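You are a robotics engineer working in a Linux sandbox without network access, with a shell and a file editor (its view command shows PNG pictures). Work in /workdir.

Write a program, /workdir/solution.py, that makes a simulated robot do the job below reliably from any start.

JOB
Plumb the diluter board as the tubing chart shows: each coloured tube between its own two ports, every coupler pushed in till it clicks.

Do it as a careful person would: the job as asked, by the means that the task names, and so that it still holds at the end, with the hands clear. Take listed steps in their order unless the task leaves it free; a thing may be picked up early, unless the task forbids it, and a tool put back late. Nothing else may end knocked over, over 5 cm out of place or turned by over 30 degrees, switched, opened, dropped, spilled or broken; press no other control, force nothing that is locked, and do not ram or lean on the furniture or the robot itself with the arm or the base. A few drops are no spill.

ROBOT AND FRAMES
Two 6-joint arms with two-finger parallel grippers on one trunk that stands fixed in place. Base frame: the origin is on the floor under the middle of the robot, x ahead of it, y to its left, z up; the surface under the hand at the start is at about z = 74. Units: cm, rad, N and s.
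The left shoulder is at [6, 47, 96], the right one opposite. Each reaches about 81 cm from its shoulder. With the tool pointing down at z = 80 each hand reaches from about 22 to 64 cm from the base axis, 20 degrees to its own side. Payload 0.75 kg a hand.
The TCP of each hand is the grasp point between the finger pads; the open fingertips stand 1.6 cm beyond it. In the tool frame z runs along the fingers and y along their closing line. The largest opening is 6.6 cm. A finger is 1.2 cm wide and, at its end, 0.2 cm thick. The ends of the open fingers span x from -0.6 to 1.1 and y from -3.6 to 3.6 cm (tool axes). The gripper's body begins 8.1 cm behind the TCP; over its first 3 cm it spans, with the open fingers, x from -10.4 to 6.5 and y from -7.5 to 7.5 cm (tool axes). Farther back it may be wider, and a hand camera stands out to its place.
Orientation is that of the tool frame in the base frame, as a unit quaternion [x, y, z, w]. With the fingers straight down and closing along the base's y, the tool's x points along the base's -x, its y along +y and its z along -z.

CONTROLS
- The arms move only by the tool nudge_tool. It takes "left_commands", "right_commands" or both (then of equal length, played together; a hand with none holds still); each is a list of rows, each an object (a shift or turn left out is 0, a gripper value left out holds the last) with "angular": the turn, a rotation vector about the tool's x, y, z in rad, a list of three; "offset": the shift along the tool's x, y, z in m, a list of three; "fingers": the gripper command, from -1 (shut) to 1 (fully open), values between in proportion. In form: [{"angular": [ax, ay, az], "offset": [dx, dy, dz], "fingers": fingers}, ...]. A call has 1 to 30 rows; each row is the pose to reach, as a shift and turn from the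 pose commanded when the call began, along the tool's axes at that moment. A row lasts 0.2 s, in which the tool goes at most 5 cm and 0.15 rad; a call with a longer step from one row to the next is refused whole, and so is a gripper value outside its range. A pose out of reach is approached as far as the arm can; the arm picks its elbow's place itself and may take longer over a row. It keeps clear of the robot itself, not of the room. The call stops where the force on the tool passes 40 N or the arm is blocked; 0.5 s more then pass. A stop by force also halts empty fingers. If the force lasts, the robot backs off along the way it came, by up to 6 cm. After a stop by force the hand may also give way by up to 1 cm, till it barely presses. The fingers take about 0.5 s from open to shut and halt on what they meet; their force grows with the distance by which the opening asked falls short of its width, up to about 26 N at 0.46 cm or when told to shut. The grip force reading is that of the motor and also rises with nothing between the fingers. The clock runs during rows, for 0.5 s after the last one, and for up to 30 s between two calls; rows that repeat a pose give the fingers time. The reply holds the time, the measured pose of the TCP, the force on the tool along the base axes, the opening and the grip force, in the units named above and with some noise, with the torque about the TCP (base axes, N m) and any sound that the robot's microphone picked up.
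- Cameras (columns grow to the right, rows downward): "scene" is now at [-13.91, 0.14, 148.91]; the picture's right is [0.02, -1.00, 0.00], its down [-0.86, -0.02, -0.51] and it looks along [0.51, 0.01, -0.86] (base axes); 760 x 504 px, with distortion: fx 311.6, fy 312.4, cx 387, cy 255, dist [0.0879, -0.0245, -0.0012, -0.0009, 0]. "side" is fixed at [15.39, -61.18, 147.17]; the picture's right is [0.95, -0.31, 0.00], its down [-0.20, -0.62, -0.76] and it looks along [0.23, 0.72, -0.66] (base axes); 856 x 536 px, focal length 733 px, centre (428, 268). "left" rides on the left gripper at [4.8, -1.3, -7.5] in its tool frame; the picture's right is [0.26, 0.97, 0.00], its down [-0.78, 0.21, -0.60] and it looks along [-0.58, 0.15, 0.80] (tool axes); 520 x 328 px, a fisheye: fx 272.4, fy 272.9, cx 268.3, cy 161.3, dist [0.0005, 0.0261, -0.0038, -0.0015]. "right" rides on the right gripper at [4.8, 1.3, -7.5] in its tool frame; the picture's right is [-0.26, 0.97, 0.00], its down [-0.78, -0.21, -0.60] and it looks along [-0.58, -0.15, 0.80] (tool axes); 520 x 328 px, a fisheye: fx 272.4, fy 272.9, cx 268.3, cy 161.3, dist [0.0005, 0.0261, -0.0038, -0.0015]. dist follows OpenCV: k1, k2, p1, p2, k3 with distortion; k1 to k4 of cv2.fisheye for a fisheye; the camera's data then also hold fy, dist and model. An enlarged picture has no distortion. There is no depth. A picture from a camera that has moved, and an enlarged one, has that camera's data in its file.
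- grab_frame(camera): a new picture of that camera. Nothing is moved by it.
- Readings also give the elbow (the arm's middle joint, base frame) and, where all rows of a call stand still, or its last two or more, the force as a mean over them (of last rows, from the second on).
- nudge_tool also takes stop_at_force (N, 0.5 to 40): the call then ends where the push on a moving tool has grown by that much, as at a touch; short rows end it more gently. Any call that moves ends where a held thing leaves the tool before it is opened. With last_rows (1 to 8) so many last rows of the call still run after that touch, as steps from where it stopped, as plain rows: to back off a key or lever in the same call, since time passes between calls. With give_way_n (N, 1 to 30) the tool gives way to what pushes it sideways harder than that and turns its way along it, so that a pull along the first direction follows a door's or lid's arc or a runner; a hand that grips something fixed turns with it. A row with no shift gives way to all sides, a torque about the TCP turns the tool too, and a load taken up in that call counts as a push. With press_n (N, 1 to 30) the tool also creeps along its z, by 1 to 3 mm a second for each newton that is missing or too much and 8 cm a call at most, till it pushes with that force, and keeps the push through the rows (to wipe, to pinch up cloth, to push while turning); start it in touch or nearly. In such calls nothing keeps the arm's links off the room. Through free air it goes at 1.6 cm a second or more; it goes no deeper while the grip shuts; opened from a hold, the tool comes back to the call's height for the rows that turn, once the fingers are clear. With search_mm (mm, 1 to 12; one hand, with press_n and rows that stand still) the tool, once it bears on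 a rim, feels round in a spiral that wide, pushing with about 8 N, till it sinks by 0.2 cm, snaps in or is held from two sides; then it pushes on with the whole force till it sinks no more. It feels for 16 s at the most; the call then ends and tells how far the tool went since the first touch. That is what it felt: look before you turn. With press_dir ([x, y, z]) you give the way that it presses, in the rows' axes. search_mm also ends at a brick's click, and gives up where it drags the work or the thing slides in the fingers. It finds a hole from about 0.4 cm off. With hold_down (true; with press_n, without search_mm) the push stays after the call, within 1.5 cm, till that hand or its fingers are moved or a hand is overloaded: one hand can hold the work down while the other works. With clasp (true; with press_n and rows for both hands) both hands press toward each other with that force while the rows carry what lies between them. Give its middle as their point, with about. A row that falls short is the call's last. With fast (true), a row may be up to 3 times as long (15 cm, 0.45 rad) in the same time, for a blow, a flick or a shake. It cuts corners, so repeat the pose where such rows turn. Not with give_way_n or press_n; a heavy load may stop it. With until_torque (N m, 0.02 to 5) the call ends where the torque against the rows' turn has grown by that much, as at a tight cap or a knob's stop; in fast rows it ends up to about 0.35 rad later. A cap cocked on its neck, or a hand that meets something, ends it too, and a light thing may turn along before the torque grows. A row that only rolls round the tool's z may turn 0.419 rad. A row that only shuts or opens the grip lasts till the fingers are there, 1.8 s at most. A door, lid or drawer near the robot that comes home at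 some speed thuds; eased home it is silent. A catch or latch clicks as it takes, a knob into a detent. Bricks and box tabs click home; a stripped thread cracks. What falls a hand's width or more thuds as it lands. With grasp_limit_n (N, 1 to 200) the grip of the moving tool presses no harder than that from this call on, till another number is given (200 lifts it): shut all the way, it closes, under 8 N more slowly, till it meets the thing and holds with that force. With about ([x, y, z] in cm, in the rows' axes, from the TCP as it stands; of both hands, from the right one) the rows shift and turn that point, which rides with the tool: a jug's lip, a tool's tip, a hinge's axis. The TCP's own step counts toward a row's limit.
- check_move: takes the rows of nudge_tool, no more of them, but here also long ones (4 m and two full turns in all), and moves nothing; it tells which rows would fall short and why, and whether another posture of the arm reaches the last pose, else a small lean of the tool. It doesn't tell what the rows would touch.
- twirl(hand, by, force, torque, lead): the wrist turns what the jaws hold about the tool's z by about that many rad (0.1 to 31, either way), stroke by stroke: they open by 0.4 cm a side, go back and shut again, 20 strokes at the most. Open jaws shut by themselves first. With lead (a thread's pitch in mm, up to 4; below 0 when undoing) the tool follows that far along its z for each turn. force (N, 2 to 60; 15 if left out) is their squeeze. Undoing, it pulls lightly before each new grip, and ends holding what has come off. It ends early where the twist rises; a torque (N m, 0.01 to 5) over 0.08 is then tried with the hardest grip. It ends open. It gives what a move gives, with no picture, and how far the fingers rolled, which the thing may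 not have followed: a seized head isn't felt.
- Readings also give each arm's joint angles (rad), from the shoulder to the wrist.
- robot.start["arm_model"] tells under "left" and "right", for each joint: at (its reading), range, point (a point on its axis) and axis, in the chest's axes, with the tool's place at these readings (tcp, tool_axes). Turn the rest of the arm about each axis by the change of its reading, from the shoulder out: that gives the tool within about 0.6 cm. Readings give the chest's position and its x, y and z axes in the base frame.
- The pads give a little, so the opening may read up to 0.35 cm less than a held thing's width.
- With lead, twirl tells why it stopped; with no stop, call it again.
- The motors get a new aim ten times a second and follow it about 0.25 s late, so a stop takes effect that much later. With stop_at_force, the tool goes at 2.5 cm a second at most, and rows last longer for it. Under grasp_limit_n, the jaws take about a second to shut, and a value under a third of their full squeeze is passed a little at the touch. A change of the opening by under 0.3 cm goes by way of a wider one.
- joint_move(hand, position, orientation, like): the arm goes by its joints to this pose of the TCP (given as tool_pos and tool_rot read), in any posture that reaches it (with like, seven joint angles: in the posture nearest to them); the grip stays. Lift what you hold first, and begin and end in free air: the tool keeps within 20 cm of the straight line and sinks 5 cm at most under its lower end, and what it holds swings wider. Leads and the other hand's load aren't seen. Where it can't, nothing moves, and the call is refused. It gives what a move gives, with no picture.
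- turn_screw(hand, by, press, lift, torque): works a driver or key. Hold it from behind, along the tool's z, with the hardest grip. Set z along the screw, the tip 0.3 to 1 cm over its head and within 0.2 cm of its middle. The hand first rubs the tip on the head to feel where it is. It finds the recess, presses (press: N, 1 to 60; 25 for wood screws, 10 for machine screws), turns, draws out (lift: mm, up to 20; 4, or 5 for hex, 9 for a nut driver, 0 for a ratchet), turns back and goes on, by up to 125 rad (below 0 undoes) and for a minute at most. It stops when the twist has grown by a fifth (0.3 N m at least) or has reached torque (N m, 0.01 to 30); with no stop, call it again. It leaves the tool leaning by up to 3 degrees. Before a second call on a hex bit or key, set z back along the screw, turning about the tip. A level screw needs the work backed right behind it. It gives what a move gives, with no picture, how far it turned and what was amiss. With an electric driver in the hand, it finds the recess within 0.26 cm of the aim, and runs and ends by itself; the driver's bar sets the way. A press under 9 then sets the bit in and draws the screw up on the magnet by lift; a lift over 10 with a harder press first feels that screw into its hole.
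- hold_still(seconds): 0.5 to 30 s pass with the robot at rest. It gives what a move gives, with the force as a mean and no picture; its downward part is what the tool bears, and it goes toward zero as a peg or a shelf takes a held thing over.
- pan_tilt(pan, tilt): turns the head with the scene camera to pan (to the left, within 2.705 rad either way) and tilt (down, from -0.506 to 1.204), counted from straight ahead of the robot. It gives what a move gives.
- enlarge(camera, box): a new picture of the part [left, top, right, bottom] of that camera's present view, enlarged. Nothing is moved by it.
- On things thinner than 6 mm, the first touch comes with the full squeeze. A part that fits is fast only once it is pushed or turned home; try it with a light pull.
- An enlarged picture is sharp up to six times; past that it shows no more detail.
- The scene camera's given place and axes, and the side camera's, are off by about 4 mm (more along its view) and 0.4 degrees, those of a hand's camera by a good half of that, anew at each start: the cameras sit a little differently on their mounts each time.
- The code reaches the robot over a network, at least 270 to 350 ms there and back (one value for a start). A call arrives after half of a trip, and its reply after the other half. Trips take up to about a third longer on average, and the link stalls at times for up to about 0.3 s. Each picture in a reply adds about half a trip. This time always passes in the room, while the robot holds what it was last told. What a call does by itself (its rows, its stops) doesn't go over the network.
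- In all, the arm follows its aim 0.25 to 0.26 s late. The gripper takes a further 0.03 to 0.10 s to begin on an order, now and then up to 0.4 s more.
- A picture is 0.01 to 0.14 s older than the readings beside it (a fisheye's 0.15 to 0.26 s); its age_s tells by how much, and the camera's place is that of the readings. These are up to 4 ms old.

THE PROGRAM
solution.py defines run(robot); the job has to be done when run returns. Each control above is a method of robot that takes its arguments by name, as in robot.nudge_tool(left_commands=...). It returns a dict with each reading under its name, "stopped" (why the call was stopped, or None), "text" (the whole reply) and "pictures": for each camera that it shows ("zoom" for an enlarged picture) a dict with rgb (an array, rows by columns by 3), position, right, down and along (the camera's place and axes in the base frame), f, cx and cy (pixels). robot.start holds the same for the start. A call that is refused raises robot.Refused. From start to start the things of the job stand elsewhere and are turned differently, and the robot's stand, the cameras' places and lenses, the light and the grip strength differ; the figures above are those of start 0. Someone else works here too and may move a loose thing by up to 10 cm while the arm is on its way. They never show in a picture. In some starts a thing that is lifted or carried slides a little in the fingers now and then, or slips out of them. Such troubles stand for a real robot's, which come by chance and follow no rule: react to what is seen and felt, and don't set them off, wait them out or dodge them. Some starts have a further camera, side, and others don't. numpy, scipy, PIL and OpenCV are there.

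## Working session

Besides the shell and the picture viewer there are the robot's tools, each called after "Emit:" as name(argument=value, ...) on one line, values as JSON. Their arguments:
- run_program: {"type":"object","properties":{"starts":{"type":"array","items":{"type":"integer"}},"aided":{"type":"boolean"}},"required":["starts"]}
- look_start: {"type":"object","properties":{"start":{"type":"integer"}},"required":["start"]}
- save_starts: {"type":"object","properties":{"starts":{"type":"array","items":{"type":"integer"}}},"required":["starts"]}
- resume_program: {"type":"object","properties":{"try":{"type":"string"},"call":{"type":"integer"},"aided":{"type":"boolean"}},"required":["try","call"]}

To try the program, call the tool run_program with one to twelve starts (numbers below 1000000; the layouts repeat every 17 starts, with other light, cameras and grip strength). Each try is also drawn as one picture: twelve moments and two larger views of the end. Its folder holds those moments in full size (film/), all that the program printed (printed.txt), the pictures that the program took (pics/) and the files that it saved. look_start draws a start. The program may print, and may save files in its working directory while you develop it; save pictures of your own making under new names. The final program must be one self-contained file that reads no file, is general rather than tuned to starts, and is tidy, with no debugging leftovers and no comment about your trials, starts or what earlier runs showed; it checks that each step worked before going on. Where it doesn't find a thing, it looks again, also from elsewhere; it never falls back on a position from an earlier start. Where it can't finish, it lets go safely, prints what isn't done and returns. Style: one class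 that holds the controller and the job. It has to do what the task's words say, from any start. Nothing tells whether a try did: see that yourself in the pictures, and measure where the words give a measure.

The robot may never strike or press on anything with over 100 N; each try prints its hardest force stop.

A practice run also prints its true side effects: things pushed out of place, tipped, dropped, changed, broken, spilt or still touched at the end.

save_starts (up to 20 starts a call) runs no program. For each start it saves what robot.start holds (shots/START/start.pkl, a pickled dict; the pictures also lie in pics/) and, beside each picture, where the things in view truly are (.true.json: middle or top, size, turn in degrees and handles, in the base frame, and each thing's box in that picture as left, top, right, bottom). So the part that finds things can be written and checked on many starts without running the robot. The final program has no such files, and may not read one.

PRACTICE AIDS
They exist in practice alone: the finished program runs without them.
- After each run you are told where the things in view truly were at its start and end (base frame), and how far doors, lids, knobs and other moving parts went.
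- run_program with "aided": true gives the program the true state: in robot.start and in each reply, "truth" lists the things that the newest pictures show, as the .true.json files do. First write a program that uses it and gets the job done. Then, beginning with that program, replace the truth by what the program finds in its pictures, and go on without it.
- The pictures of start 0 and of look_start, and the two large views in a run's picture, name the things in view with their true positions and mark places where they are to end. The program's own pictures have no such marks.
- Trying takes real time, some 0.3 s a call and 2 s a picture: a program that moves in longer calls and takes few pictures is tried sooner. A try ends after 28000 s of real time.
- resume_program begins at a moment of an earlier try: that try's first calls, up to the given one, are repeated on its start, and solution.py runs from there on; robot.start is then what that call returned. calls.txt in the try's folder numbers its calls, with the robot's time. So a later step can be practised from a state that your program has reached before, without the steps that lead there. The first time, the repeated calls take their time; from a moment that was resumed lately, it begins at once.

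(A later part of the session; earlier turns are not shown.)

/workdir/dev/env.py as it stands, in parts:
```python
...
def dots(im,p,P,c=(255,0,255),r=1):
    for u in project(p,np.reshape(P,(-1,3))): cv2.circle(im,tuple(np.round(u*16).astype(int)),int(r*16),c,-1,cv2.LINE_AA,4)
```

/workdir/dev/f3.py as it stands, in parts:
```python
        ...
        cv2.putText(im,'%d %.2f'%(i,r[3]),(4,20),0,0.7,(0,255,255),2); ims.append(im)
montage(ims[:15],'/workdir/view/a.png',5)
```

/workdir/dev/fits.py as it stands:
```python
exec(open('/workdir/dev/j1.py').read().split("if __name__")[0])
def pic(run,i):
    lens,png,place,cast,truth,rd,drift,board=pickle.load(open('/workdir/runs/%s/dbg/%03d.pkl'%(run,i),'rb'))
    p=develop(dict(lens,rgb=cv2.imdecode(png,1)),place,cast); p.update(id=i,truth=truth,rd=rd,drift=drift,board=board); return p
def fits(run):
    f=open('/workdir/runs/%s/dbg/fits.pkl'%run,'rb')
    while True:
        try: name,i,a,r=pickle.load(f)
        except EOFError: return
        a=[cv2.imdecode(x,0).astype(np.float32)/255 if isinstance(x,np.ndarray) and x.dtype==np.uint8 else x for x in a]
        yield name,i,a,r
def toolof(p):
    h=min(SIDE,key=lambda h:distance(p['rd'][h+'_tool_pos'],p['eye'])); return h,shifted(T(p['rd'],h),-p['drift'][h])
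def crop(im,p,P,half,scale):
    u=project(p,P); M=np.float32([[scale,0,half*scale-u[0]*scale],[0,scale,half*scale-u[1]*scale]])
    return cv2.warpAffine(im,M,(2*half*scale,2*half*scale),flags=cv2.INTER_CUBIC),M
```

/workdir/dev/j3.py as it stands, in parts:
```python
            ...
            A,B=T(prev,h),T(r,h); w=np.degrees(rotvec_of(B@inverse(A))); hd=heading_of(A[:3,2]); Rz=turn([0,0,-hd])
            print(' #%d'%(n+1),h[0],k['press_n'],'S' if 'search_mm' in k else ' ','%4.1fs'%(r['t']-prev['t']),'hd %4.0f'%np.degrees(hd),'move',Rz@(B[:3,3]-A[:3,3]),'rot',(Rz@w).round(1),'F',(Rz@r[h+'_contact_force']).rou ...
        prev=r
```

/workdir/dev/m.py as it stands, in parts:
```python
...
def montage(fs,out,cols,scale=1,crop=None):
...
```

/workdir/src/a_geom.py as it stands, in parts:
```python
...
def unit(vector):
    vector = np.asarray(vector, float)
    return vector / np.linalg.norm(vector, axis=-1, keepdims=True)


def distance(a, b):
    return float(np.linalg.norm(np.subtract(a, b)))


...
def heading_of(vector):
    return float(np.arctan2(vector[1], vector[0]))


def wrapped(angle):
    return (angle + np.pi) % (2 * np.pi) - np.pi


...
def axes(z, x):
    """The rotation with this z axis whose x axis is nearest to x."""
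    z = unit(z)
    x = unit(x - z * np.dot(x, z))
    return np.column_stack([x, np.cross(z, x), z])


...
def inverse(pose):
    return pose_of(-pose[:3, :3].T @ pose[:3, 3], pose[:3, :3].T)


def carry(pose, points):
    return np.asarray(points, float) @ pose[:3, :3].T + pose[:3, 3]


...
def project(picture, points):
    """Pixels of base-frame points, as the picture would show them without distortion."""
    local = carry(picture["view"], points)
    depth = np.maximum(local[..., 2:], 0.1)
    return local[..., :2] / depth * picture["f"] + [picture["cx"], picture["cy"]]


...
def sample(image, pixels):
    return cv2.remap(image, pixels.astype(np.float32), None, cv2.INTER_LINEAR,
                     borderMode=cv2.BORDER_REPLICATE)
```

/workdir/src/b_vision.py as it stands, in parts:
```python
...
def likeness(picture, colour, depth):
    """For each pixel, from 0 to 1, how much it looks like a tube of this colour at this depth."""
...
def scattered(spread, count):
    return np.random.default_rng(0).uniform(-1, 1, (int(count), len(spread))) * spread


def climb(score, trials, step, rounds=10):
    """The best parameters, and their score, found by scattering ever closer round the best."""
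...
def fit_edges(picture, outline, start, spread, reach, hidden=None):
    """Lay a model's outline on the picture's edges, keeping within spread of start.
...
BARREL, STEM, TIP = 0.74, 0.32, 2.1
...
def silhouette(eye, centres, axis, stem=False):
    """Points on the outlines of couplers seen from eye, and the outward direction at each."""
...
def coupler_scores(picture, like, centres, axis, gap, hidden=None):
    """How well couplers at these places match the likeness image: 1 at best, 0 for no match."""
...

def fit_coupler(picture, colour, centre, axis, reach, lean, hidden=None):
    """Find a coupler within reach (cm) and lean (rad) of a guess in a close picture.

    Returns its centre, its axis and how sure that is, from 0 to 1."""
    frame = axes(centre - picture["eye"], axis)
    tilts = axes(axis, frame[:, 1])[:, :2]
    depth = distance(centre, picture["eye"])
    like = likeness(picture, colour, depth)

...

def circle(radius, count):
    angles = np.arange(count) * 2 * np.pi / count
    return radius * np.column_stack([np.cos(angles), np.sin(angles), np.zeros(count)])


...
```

```bash
cd /workdir; cat > dev/f4.py <<'E'
exec(open('/workdir/dev/fits.py').read())
for run in sys.argv[1].split(','):
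    print(run)
    for name,i,a,r in fits(run):
        if name=='port' and a[1]>2 and r[3]>0.6:
            p=pic(run,i); h,t=toolof(p); print('  port  ',h[0],'hd%4.0f'%np.degrees(heading_of(t[:3,2])),a[0].round(),'d',r[0]-a[0],'n',r[1][:2])
        if name=='coupler' and a[3]>2 and r[3]>0.5:
            p=pic(run,i); h,t=toolof(p); print('  %-6s'%a[0],h[0],'hd%4.0f'%np.degrees(heading_of(t[:3,2])),a[1].round(),'d',r[0]-a[1],'dip %.0f->%.0f'%(np.degrees(np.arcsin(-a[2][2])),np.degrees(np.arcsin(-r[1][2]))),'dyaw %.0f'%np.degrees(wrapped(heading_of(r[1])-heading_of(a[2]))))
E
python dev/f4.py 013_start1,013_start6,013_start10,013_start12 | sed 's/  */ /g'
```

```text
013_start1
 blue l hd 87 [33. 13. 75.] d [-0.19 -0.76 -0.69] dip -0->6 dyaw -1
 blue l hd 87 [33. 14. 75.] d [-0.2 -0.73 -0.74] dip 0->1 dyaw -1
 port l hd -71 [59. 19. 78.] d [-0.3 0.48 -0.05] n [-0.04 -0.02]
 port l hd -66 [59. 19. 78.] d [-0.27 0.51 -0.06] n [-0.04 -0.03]
 blue l hd 35 [65. 24. 75.] d [-3.01 -1.28 1.16] dip 18->28 dyaw -5
 green l hd 86 [38. 19. 75.] d [-0.21 -0.73 -0.8 ] dip 0->-0 dyaw -1
 port l hd -80 [52. -3. 78.] d [0.09 0.32 0.05] n [-0.04 0.03]
 black r hd -85 [ 31. -25. 75.] d [ 0.23 0.2 -0.36] dip -0->3 dyaw -0
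 port r hd 71 [ 59. -18. 78.] d [-0.72 0.06 -0.08] n [0.01 0. ]
 black l hd -90 [37. 1. 76.] d [ 1.04 -0.89 -0.47] dip 52->30 dyaw 1
 yellow l hd 86 [45. 23. 75.] d [-0.24 -0.62 -0.51] dip 0->3 dyaw -2
 port l hd -71 [ 51. -11. 78.] d [0.06 0.05 0.35] n [-0.05 0. ]
 port l hd -69 [ 51. -11. 78.] d [0.17 0.2 0.32] n [-0.05 0. ]
 port l hd -68 [ 51. -11. 78.] d [ 0.1 -0.01 0.28] n [-0.05 0.01]
 yellow r hd-109 [ 45. -30. 75.] d [ 0.18 0.17 -0.17] dip 2->5 dyaw 1
 port r hd 71 [ 53. -18. 78.] d [-0.64 -0.07 -0. ] n [-0. 0.]
013_start6
 blue l hd 95 [26. 17. 75.] d [ 0.17 0.11 -0.1 ] dip 0->2 dyaw 1
 port l hd -81 [54. 25. 78.] d [ 0.21 -0.56 0.55] n [0. 0.04]
 blue l hd 4 [39. 12. 76.] d [ 0.46 0.7 -0.31] dip 55->54 dyaw -3
 port l hd 10 [55. 12. 78.] d [0.66 0.79 0.15] n [-0.01 -0.02]
 port l hd 11 [55. 12. 78.] d [0.82 0.75 0.13] n [-0. -0.01]
 green l hd 83 [33. 29. 75.] d [ 0.05 0.1 -0.27] dip 0->-3 dyaw 3
 port l hd -80 [46. 2. 78.] d [ 0.27 -0.56 0.52] n [0.01 0.04]
 port l hd -79 [46. 2. 78.] d [ 0.55 -1.18 0.08] n [ 0.02 -0.03]
 green r hd 99 [ 43. -17. 76.] d [-0.15 -0.06 -0.14] dip 48->52 dyaw -5
 port r hd 80 [55. -0. 78.] d [-0.2 -0.62 0.18] n [-0.06 0.01]
 port r hd 77 [55. -0. 78.] d [-0.35 -0.84 -0.12] n [-0.05 0.02]
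 red l hd 87 [36. 13. 75.] d [ 0. 0.12 -0.15] dip -0->-1 dyaw 3
 port l hd -90 [48. 25. 78.] d [ 0.28 -0.59 0.59] n [0.01 0.04]
 port l hd -89 [48. 25. 78.] d [ 0.41 -0.49 0.63] n [0.01 0.05]
 red l hd 51 [39. 14. 76.] d [0.06 0.58 0.16] dip 53->63 dyaw 2
 port l hd 30 [46. 18. 78.] d [0.57 0.64 0.25] n [-0.02 -0.02]
 yellow l hd -89 [38. 4. 75.] d [-0.11 -0.3 -0.13] dip -0->2 dyaw -4
 port l hd -9 [46. -6. 78.] d [ 0.9 0.78 -0.06] n [-0.01 -0.01]
013_start10
 blue l hd 87 [33. 17. 75.] d [-0.07 -0.46 -0.14] dip 0->-3 dyaw -2
 port l hd -73 [59. 20. 78.] d [-1.99 -0.39 -0.8 ] n [-0.02 -0.07]
 blue l hd 12 [41. 12. 76.] d [-0.37 -0.45 0.51] dip 56->54 dyaw -5
 port l hd -0 [61. 7. 78.] d [-1.14 -1.52 1.02] n [-0.07 -0.03]
 port l hd 2 [61. 7. 78.] d [-1.55 -2.22 1.1 ] n [-0.06 -0.04]
 port l hd 0 [61. 7. 78.] d [-1.67 -2.34 1. ] n [-0.06 0.05]
 green l hd 81 [41. 24. 75.] d [ 0.15 -0.32 -0.11] dip 0->-10 dyaw -3
 black r hd -89 [ 28. -21. 75.] d [0.53 0.08 0.18] dip 0->1 dyaw 3
 port r hd 61 [ 59. -18. 78.] d [-1.94 1.13 -0.56] n [-0.03 0.09]
 port r hd 59 [ 59. -18. 78.] d [-1.83 1.45 -0.47] n [-0.02 0.04]
 red l hd 62 [41. 5. 75.] d [-0.18 -0.39 -0.84] dip 33->39 dyaw 22
 red l hd 68 [40. 5. 75.] d [-0.1 -0.36 -1.07] dip 35->38 dyaw 21
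 red l hd -6 [40. 5. 75.] d [-0.66 -1.21 -0.23] dip 34->18 dyaw 13
 red l hd 67 [40. 5. 75.] d [-0.1 -0.35 -0.97] dip 35->38 dyaw 20
013_start12
 blue l hd 91 [33. 13. 75.] d [-0.28 0.31 -0.26] dip 0->2 dyaw 2
 port l hd -70 [59. 21. 78.] d [ 0.33 -0.24 0.56] n [0. 0.04]
 blue l hd 6 [45. 7. 76.] d [0.02 0.77 0. ] dip 54->49 dyaw -5
 port l hd -0 [61. 8. 78.] d [0.47 0.75 0.05] n [-0.01 0.02]
 port l hd 1 [61. 8. 78.] d [0.64 0.76 0.04] n [-0.02 0.08]
 port l hd 2 [61. 8. 78.] d [ 1.72 0.87 -0.15] n [0.09 0.01]
 green l hd 87 [37. 18. 75.] d [-0.31 0.39 -0.45] dip 0->-2 dyaw 3
 port l hd -80 [51. -2. 78.] d [ 0.23 -0.13 0.51] n [-0.03 0.02]
 black l hd 89 [28. 12. 75.] d [-0.18 -0.14 -0.34] dip 0->2 dyaw 3
 port l hd -80 [51. 4. 78.] d [ 0.16 -0.18 0.32] n [0.02 0.03]
 yellow l hd 92 [43. 20. 75.] d [-0.26 0.29 -0.24] dip -0->3 dyaw 3
 port l hd -70 [ 51. -10. 78.] d [0.15 0.02 0.18] n [-0.02 -0. ]
 port l hd -72 [ 51. -10. 78.] d [0.12 0.03 0.25] n [0.01 0.02]
 port l hd -71 [ 51. -10. 78.] d [0.1 0.16 0.1 ] n [0.02 0.01]
```

```bash
cd /workdir; cat > dev/f5.py <<'E'
exec(open('/workdir/dev/fits.py').read())
# list all coupler fits with poor on_edge under the present code
ims=[]
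for run in sys.argv[1].split(','):
    for name,i,a,r in fits(run):
        if name!='coupler': continue
        p=pic(run,i); t0=time.time(); n=fit_coupler(p,*a)
        if n[3]<float(sys.argv[2]):
            print(run,i,a[0],'reach',a[3],'old %.2f %.2f new %.2f %.2f'%(*r[2:4],*n[2:4]),'%.1fs'%(time.time()-t0))
            im=bgr(p); dots(im,p,silhouette(p['eye'],n[0],n[1],True)[0],r=1.6); cv2.putText(im,'%s %d'%(run[9:],i),(5,30),0,1,(0,255,255),2); ims.append(cv2.resize(im,None,fx=260/max(im.shape),fy=260/max(im.shape),interpolation=cv2.INTER_AREA))
montage(ims[:30],'/workdir/view/a.png',6)
E
python dev/f5.py 013_start1,013_start6,013_start10,013_start12 0.75
```

```text
013_start1 22 blue reach 2.5 old 0.81 0.66 new 0.81 0.52 0.2s
013_start1 45 black reach 0.8 old 0.77 0.78 new 0.77 0.74 0.1s
013_start1 47 black reach 0.4 old 0.68 0.78 new 0.68 0.74 0.1s
013_start1 49 black reach 2.5 old 0.68 0.46 new 0.69 0.56 0.2s
013_start1 51 black reach 2.5 old 0.69 0.39 new 0.69 0.52 0.2s
013_start1 64 yellow reach 0.3 old 0.67 0.73 new 0.67 0.70 0.1s
013_start1 66 yellow reach 0.3 old 0.39 0.25 new 0.39 0.29 0.1s
013_start1 66 yellow reach 1.2 old 0.60 0.33 new 0.59 0.49 0.1s
013_start1 67 yellow reach 0.3 old 0.40 0.11 new 0.40 0.28 0.1s
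013_start1 67 yellow reach 1.2 old 0.59 0.26 new 0.57 0.32 0.1s
013_start1 68 yellow reach 0.3 old 0.39 0.20 new 0.39 0.25 0.1s
013_start1 68 yellow reach 1.2 old 0.60 0.45 new 0.57 0.41 0.1s
013_start1 78 yellow reach 2.5 old 0.81 0.41 new 0.82 0.58 0.2s
013_start6 23 blue reach 1.2 old 0.75 0.84 new 0.75 0.56 0.1s
013_start6 74 yellow reach 0.3 old 0.68 0.71 new 0.68 0.69 0.1s
013_start10 27 blue reach 0.3 old 0.75 0.45 new 0.75 0.55 0.1s
013_start10 27 blue reach 1.2 old 0.77 0.63 new 0.77 0.52 0.1s
013_start10 44 black reach 0.3 old 0.65 0.70 new 0.66 0.68 0.1s
013_start10 47 black reach 0.3 old 0.48 0.44 new 0.48 0.34 0.1s
013_start10 47 black reach 1.2 old 0.54 0.41 new 0.55 0.35 0.1s
013_start10 64 red reach 0.5 old 0.91 0.76 new 0.94 0.74 0.1s
013_start12 32 green reach 0.3 old 0.66 0.77 new 0.66 0.74 0.1s
013_start12 35 green reach 0.3 old 0.64 0.79 new 0.64 0.74 0.1s
013_start12 45 black reach 0.3 old 0.52 0.53 new 0.52 0.51 0.1s
013_start12 45 black reach 1.2 old 0.61 0.48 new 0.62 0.57 0.1s
013_start12 46 black reach 0.3 old 0.48 0.54 new 0.48 0.66 0.1s
013_start12 46 black reach 1.2 old 0.59 0.47 new 0.59 0.56 0.1s
013_start12 47 black reach 0.3 old 0.52 0.37 new 0.53 0.35 0.1s
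013_start12 47 black reach 1.2 old 0.58 0.77 new 0.58 0.62 0.1s
013_start12 49 black reach 2.5 old 0.05 0.02 new 0.05 0.02 0.2s
```

View /workdir/view/a.png

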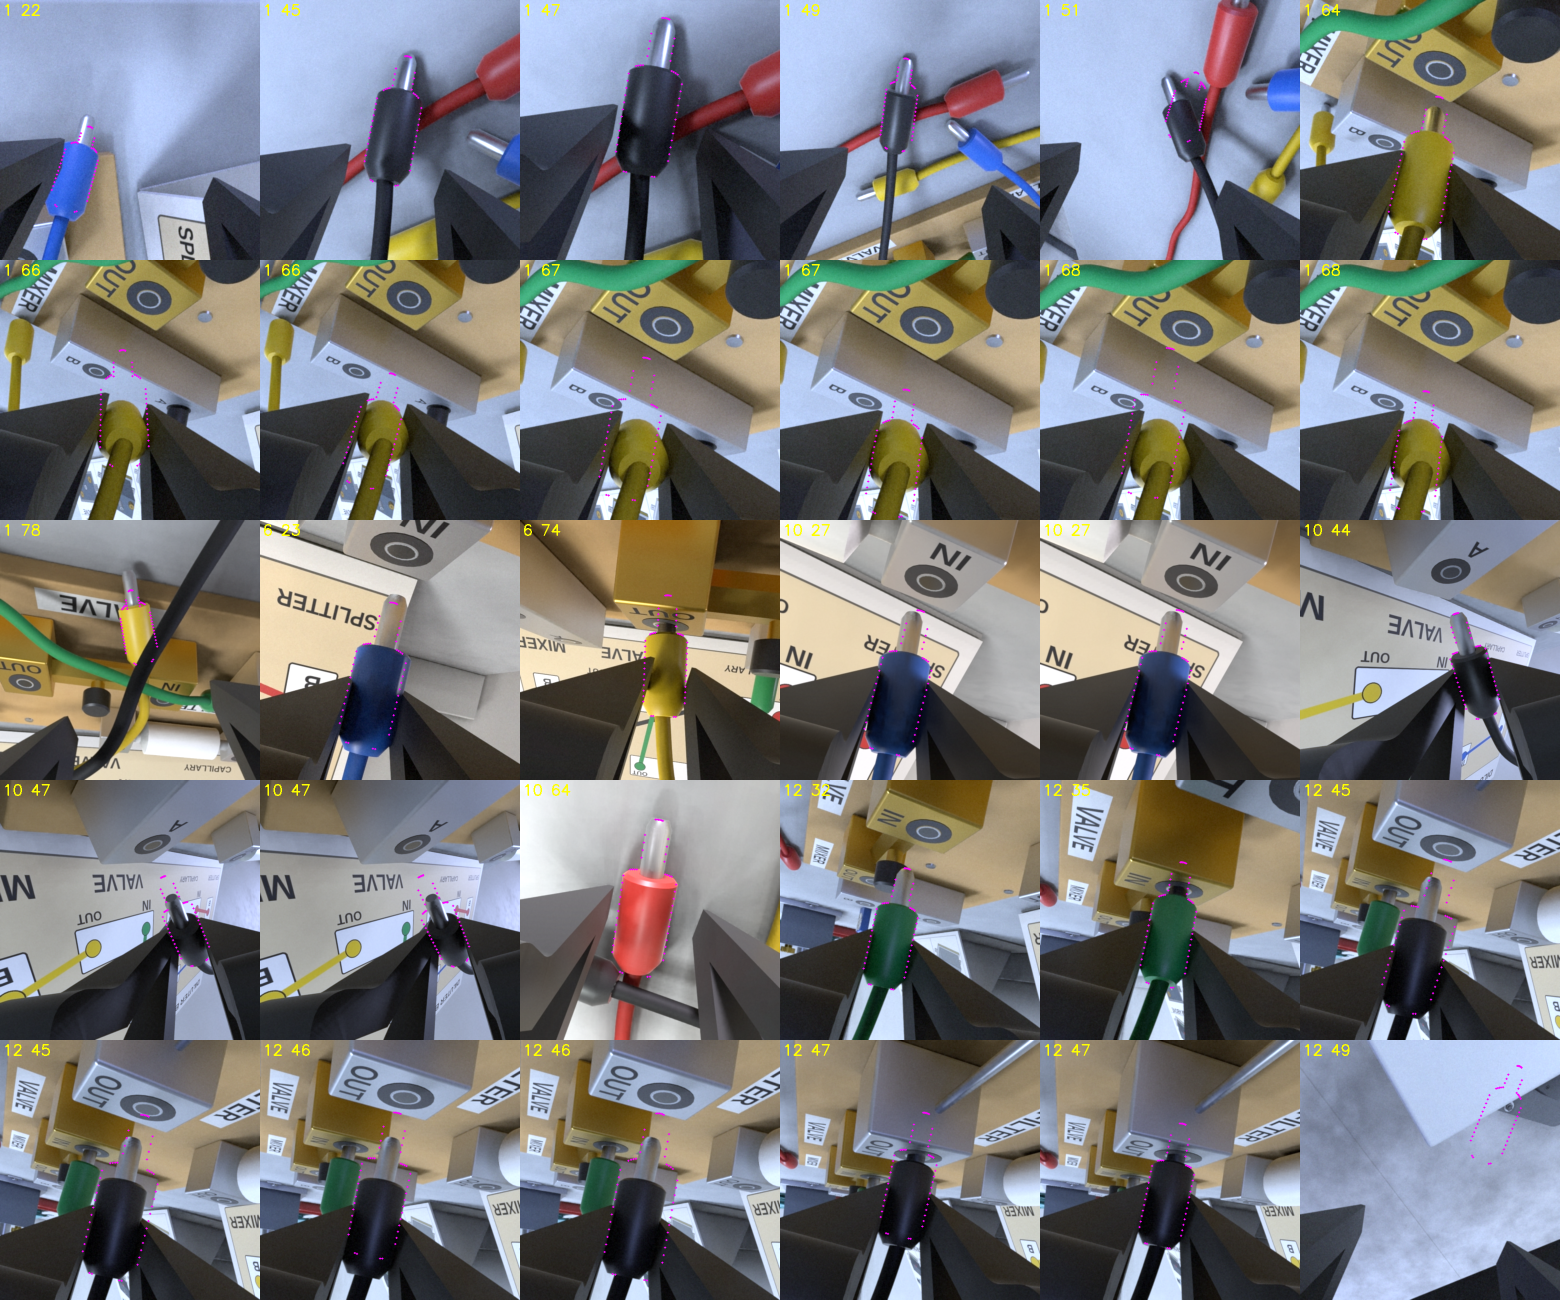

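```bash
cd /workdir; cp -r src src_v1; python - <<'E'
import re
s=open('src/b_vision.py').read()
a=s.index('def fit_coupler('); b=s.index('def circle(')
new='''def edge_scores(picture, centres, axis, gap, hidden):
    """How much the picture changes across the outlines of couplers at these places, up to 1."""
    points, outward = silhouette(picture["eye"], centres, axis, stem=True)
    inside, outside = (sample(picture["rgb"], project(picture, points + side * outward))
                       for side in (-gap, gap))
    change = np.linalg.norm(inside - outside, axis=-1) / ((inside + outside).mean(axis=-1) + 0.1)
    seen = 1 - sample(hidden, project(picture, points))
    return (np.tanh(4 * change) * seen + 0.5 * (1 - seen)).mean(axis=1)


def fit_coupler(picture, colour, centre, axis, reach, lean, hidden, pinch=None):
    """Find a coupler within reach (cm) and lean (rad) of a guess in a close picture.

    pinch is the closing line of the fingers if they hold it. Returns its centre and axis, how
    well its colour matches and how much of its outline lies on edges, both from 0 to 1."""
    depth = distance(centre, picture["eye"])
    like = likeness(picture, colour, depth)
    sideways = np.cross(axis, centre - picture["eye"]) if pinch is None else pinch
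    shifts = axes(sideways, centre - picture["eye"])
    tilts = axes(axis, sideways)[:, :2]
    spread = np.array([min(reach, 2.0), reach, reach, lean, lean])
    step, slack = np.array([0.4, 0.15, 0.15, 0.08, 0.1]), np.array([0.6, 0.2, 0.2, 0.1, 0.15])
    if pinch is not None:
        spread[2:4] = step[2:4] = slack[2:4] = 0.03, 0.015

    def placed(parameters):
        return (centre + parameters[..., :3] @ shifts.T,
                unit(axis + parameters[..., 3:] @ tilts.T))

    def score(gap, edges):
        return lambda trials: (
            coupler_scores(picture, like, *placed(trials), max(gap, 0.1), hidden)
            + (edges and edges * edge_scores(picture, *placed(trials), gap, hidden))
            - 0.02 * ((trials / spread) ** 2).sum(axis=1))

    def outline(parameters):
        return silhouette(picture["eye"], *placed(parameters), stem=True)

    rough, _ = climb(score(0.25, 0), scattered(spread, 400 + 1500 * reach ** 2), step, 6)
    near = np.concatenate([guess + scattered(step * 1.5, 1500) for guess in (rough, 0 * rough)])
    rough, _ = climb(score(0.07, 2), near, step / 2, 8)
    rough, _ = climb(score(0.035, 3), rough[None], step / 4, 6)
    fits = []
    for tilt in (0, 0.1, -0.1):
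        fits.append(fit_edges(picture, outline, rough + [0, 0, 0, 0, tilt], slack,
                              0.06 * picture["f"] / depth, hidden))
        if fits[-1][1] > 0.9:
            break
    fine, on_edge = max(fits, key=lambda fit: fit[1])
    match = coupler_scores(picture, like, *placed(fine[None]), 0.12, hidden)[0]
    return *placed(fine), match, on_edge


'''
s=s[:a]+new+s[b:]
open('src/b_vision.py','w').write(s)
E
cat > dev/f5.py <<'E'
exec(open('/workdir/dev/fits.py').read())
# refit all logged coupler fits under the present code, show the weak ones
ims=[]; allq=[]
for run in sys.argv[1].split(','):
    done=set()
    for name,i,a,r in fits(run):
        if name!='coupler' or i in done: continue
        done.add(i); p=pic(run,i); t0=time.time(); h,t=toolof(p); held=p['rd'][h+'_grip_width']<1.7
        if held:
            c=carry(inverse(t),a[1])*[1,0,1]; x=unit(a[2]@t[:3,:3]*[1,0,1]); a=[a[0],carry(t,c),t[:3,:3]@x,1.0,0.4,a[5],t[:3,1]]
        n=fit_coupler(p,*a); allq.append(n[2:])
        if held and len(sys.argv)>3: c=carry(inverse(t),n[0]); x=n[1]@t[:3,:3]; print('   ',i,a[0],'tip',c+TIP*x,'ang %.1f %.1f'%(np.degrees(np.arctan2(x[0],x[2])),np.degrees(x[1])),'%.2f %.2f'%n[2:])
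        if n[3]<float(sys.argv[2]):
            print(run,i,a[0],'reach',a[3],'old %.2f %.2f new %.2f %.2f'%(*r[2:4],*n[2:4]),'%.1fs'%(time.time()-t0))
            im=bgr(p); dots(im,p,silhouette(p['eye'],n[0],n[1],True)[0],r=1.6); cv2.putText(im,'%s %d'%(run[9:],i),(5,30),0,1,(0,255,255),2); ims.append(cv2.resize(im,None,fx=260/max(im.shape),fy=260/max(im.shape),interpolation=cv2.INTER_AREA))
print(len(allq),np.percentile(allq,[5,10,25,50],axis=0).T)
if ims: montage(ims[:30],'/workdir/view/a.png',6)
E
python dev/f5.py 013_start1,013_start6,013_start10,013_start12 0.75 v > /tmp/o.txt; grep -v '^    ' /tmp/o.txt; grep '^    ' /tmp/o.txt | sed 's/  */ /g' | head -100
```

```text
013_start1 22 blue reach 2.5 old 0.81 0.66 new 0.85 0.45 0.2s
013_start1 47 black reach 0.4 old 0.68 0.78 new 0.60 0.72 0.2s
013_start1 49 black reach 2.5 old 0.68 0.46 new 0.65 0.58 0.2s
013_start1 51 black reach 2.5 old 0.69 0.39 new 0.64 0.52 0.2s
013_start1 64 yellow reach 1.0 old 0.67 0.73 new 0.62 0.52 0.2s
013_start1 65 yellow reach 1.0 old 0.64 0.73 new 0.52 0.59 0.2s
013_start1 66 yellow reach 1.0 old 0.39 0.25 new 0.39 0.39 0.2s
013_start1 67 yellow reach 1.0 old 0.40 0.11 new 0.50 0.53 0.2s
013_start1 68 yellow reach 1.0 old 0.39 0.20 new 0.46 0.40 0.2s
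013_start1 78 yellow reach 2.5 old 0.81 0.41 new 0.62 0.66 0.2s
013_start6 32 green reach 1.0 old 0.54 0.61 new 0.44 0.69 0.2s
013_start6 34 green reach 1.0 old 0.68 0.75 new 0.69 0.67 0.2s
013_start6 38 green reach 0.5 old 0.95 0.76 new 0.93 0.74 0.2s
013_start6 74 yellow reach 1.0 old 0.68 0.71 new 0.64 0.54 0.2s
013_start10 47 black reach 1.0 old 0.48 0.44 new 0.55 0.73 0.2s
013_start10 53 red reach 0.8 old 0.94 0.72 new 0.90 0.73 0.2s
013_start10 59 red reach 2.5 old 0.95 0.76 new 0.92 0.72 0.2s
013_start10 64 red reach 0.5 old 0.91 0.76 new 0.91 0.70 0.2s
013_start12 32 green reach 1.0 old 0.66 0.77 new 0.58 0.74 0.2s
013_start12 35 green reach 1.0 old 0.64 0.79 new 0.66 0.74 0.2s
013_start12 47 black reach 1.0 old 0.52 0.37 new 0.42 0.64 0.2s
013_start12 49 black reach 2.5 old 0.05 0.02 new 0.26 0.15 0.2s
013_start12 66 yellow reach 1.0 old 0.77 0.71 new 0.71 0.70 0.2s
199 [[0.51 0.61 0.68 0.8 ]
 [0.63 0.74 0.86 0.91]]
 15 blue tip [ 2.41 -0.02 3.05] ang 52.7 -0.6 0.81 0.91
 16 blue tip [ 2.41 -0.02 3.04] ang 52.7 -0.7 0.80 0.91
 17 blue tip [ 2.41 -0.02 3.04] ang 52.6 -0.7 0.80 0.89
 18 blue tip [2.67 0. 2.39] ang 64.5 -0.4 0.80 0.91
 19 blue tip [2.67 0.01 2.38] ang 64.8 -0.2 0.81 0.97
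 26 blue tip [ 2.57 -0. 2.85] ang 51.6 -0.4 0.82 0.97
 31 green tip [ 2.44 -0.03 2.7 ] ang 59.0 -1.1 0.55 0.77
 32 green tip [ 2.31 -0.01 2.89] ang 54.3 -0.6 0.48 0.91
 40 black tip [ 2.41 -0. 2.82] ang 54.5 0.0 0.65 0.88
 41 black tip [2.41 0.01 2.82] ang 54.5 0.4 0.61 0.94
 42 black tip [2.41 0.01 2.82] ang 54.5 0.3 0.66 0.91
 60 yellow tip [2.27 0.04 3.1 ] ang 54.3 0.1 0.64 0.97
 61 yellow tip [2.27 0.03 3.07] ang 53.9 0.1 0.66 0.94
 62 yellow tip [2.27 0.03 3.08] ang 54.0 0.2 0.62 0.94
 63 yellow tip [1.79 0.03 3.36] ang 50.0 -0.5 0.51 0.81
 64 yellow tip [2.12 0.02 2.85] ang 60.4 -0.2 0.62 0.52
 65 yellow tip [2.07 0.01 2.93] ang 58.9 -0.5 0.52 0.59
 66 yellow tip [0.87 0.01 3.17] ang 68.7 0.3 0.39 0.39
 67 yellow tip [0.05 0.02 3.83] ang 20.7 -0.3 0.50 0.53
 68 yellow tip [0.61 0.02 3.33] ang 35.0 0.4 0.46 0.40
 74 yellow tip [ 2.25 -0.06 3.49] ang 50.7 -0.0 0.85 0.92
 75 yellow tip [ 2.3 -0.02 3.23] ang 49.3 -0.3 0.84 0.91
 76 yellow tip [ 2.3 -0.02 3.22] ang 49.2 -0.2 0.83 0.89
 12 blue tip [2.36 0.04 3.15] ang 56.4 0.4 0.82 0.94
 13 blue tip [2.36 0.03 3.14] ang 56.2 0.4 0.80 1.00
 14 blue tip [2.36 0.03 3.14] ang 56.1 0.3 0.81 1.00
 19 blue tip [ 2.54 -0.05 2.81] ang 57.3 -1.1 0.71 0.94
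 20 blue tip [ 2.54 -0.04 2.8 ] ang 57.4 -0.6 0.65 0.91
 21 blue tip [ 2.54 -0.04 2.8 ] ang 57.2 -0.7 0.68 0.91
 22 blue tip [2.66 0. 2.44] ang 63.3 0.0 0.68 0.94
 23 blue tip [2.66 0. 2.43] ang 63.3 0.1 0.68 0.97
 24 blue tip [ 2.73 -0.02 2.31] ang 65.6 -0.5 0.66 0.88
 29 green tip [ 2.34 -0.05 2.71] ang 55.9 -1.1 0.68 0.85
 30 green tip [ 2.34 -0.04 2.71] ang 55.8 -1.1 0.69 0.85
 31 green tip [ 2.34 -0.04 2.7 ] ang 55.8 -1.0 0.68 0.85
 32 green tip [1.52 0.07 3.5 ] ang 30.8 1.3 0.44 0.69
 33 green tip [1.9 0.05 3.41] ang 46.9 0.1 0.68 0.88
 34 green tip [ 2.15 -0.01 3.11] ang 55.2 -0.9 0.69 0.67
 39 green tip [ 2.33 -0.02 2.9 ] ang 55.2 -0.4 0.77 0.82
 40 green tip [ 2.32 -0. 2.91] ang 54.7 -0.0 0.75 0.85
 41 green tip [2.32 0.01 2.9 ] ang 54.5 0.4 0.74 0.91
 42 green tip [2.4 0.03 2.34] ang 62.4 0.6 0.68 0.91
 43 green tip [2.39 0.03 2.34] ang 62.2 0.5 0.61 0.97
 44 green tip [2.39 0.03 2.34] ang 62.2 0.4 0.63 0.91
 54 red tip [2.11 0. 2.67] ang 55.5 0.1 0.74 0.90
 55 red tip [ 2.12 -0. 2.66] ang 55.5 -0.2 0.72 1.00
 56 red tip [ 2.12 -0. 2.66] ang 55.4 -0.2 0.76 0.97
 57 red tip [2.17 0.01 2.54] ang 58.2 0.2 0.77 0.97
 58 red tip [2.17 0.01 2.54] ang 58.1 -0.0 0.76 0.97
 59 red tip [2.17 0. 2.54] ang 58.0 -0.0 0.76 0.97
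 64 red tip [2.81 0.05 2.5 ] ang 56.2 0.6 0.82 0.92
 65 red tip [2.8 0.04 2.5 ] ang 56.0 0.5 0.83 0.89
 66 red tip [2.8 0.04 2.51] ang 55.8 0.4 0.83 0.86
 71 yellow tip [ 2.17 -0.03 3.03] ang 54.5 -0.7 0.70 0.94
 72 yellow tip [ 2.17 -0.03 3.03] ang 54.4 -0.7 0.68 1.00
 73 yellow tip [ 2.15 -0.03 3.08] ang 52.1 -0.4 0.68 0.91
 74 yellow tip [ 0.81 -0.08 5.41] ang 24.2 -1.4 0.64 0.54
 12 blue tip [2.38 0.04 2.78] ang 55.2 0.3 0.80 0.97
 13 blue tip [2.38 0.04 2.77] ang 55.1 0.4 0.81 1.00
 14 blue tip [2.38 0.04 2.77] ang 55.1 0.3 0.80 0.94
 20 blue tip [ 2.16 -0.02 2.83] ang 52.5 -0.9 0.77 0.83
 21 blue tip [ 2.16 -0.02 2.82] ang 52.6 -0.9 0.73 0.89
 22 blue tip [ 2.17 -0.02 2.79] ang 52.3 -0.8 0.74 0.85
 23 blue tip [2.2 0.02 2.24] ang 61.0 0.1 0.75 0.91
 24 blue tip [2.2 0.01 2.24] ang 61.0 -0.0 0.75 0.94
 25 blue tip [2.2 0.02 2.24] ang 61.0 0.1 0.75 0.94
 26 blue tip [ 1.93 -0.04 2.78] ang 51.0 -1.5 0.72 0.94
 27 blue tip [ 1.94 -0.05 2.71] ang 50.1 -1.5 0.73 0.91
 28 blue tip [ 1.92 -0.03 2.79] ang 51.0 -1.2 0.74 0.91
 33 green tip [2.53 0.03 2.61] ang 61.0 0.1 0.71 0.94
 41 black tip [ 2.33 -0.04 2.77] ang 56.1 -0.4 0.69 0.97
 42 black tip [ 2.32 -0.03 2.77] ang 56.0 -0.4 0.60 1.00
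 43 black tip [ 2.4 -0.01 2.67] ang 59.0 0.1 0.63 0.85
 44 black tip [ 2.61 -0.02 1.24] ang 84.5 -0.3 0.67 0.97
 45 black tip [ 2.61 -0.01 1.21] ang 84.8 -0.2 0.61 0.91
 46 black tip [ 2.61 -0.01 1.22] ang 84.5 -0.2 0.61 0.91
 47 black tip [ 2.28 -0.03 0.03] ang 109.7 -0.3 0.55 0.73
 12 blue tip [ 2.41 -0.07 2.85] ang 56.0 -1.7 0.80 0.94
 13 blue tip [ 2.41 -0.08 2.84] ang 56.0 -1.9 0.79 0.97
 14 blue tip [ 2.41 -0.06 2.85] ang 55.8 -1.6 0.79 0.97
 19 blue tip [ 2.78 -0.05 2.43] ang 63.2 -1.1 0.76 0.97
 20 blue tip [ 2.79 -0.05 2.4 ] ang 64.5 -1.3 0.79 1.00
 21 blue tip [ 2.79 -0.04 2.39] ang 64.6 -1.0 0.76 1.00
 22 blue tip [2.79 0.04 2.36] ang 62.0 0.8 0.81 0.94
 23 blue tip [2.8 0.03 2.3 ] ang 64.4 0.5 0.76 0.89
 24 blue tip [2.84 0.01 2.18] ang 68.1 0.0 0.75 1.00
 25 blue tip [ 2.6 -0.05 2.54] ang 61.0 -1.2 0.77 0.97
 26 blue tip [ 2.6 -0.04 2.55] ang 60.6 -1.1 0.76 0.91
 27 blue tip [ 2.61 -0.04 2.54] ang 60.9 -1.0 0.73 1.00
 32 green tip [2.42 0.03 2.93] ang 55.5 -0.1 0.58 0.74
 33 green tip [2.41 0.03 2.95] ang 54.9 -0.0 0.55 0.91
 34 green tip [2.41 0.03 2.95] ang 55.0 0.2 0.55 0.94
 35 green tip [1.96 0.03 3.46] ang 46.8 -0.3 0.66 0.74
 44 black tip [2.38 0.01 2.83] ang 55.6 -0.3 0.55 0.86
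 45 black tip [2.38 0.01 2.82] ang 55.5 -0.3 0.36 0.97
 46 black tip [2.38 0.01 2.83] ang 55.6 -0.5 0.40 1.00
 47 black tip [2.15 0.03 3.1 ] ang 52.1 -0.0 0.42 0.64
 61 yellow tip [2.38 0.06 2.85] ang 55.8 0.8 0.72 0.94
 62 yellow tip [2.38 0.06 2.86] ang 55.6 0.8 0.75 0.88
 63 yellow tip [2.38 0.05 2.86] ang 55.7 0.6 0.75 0.91
```

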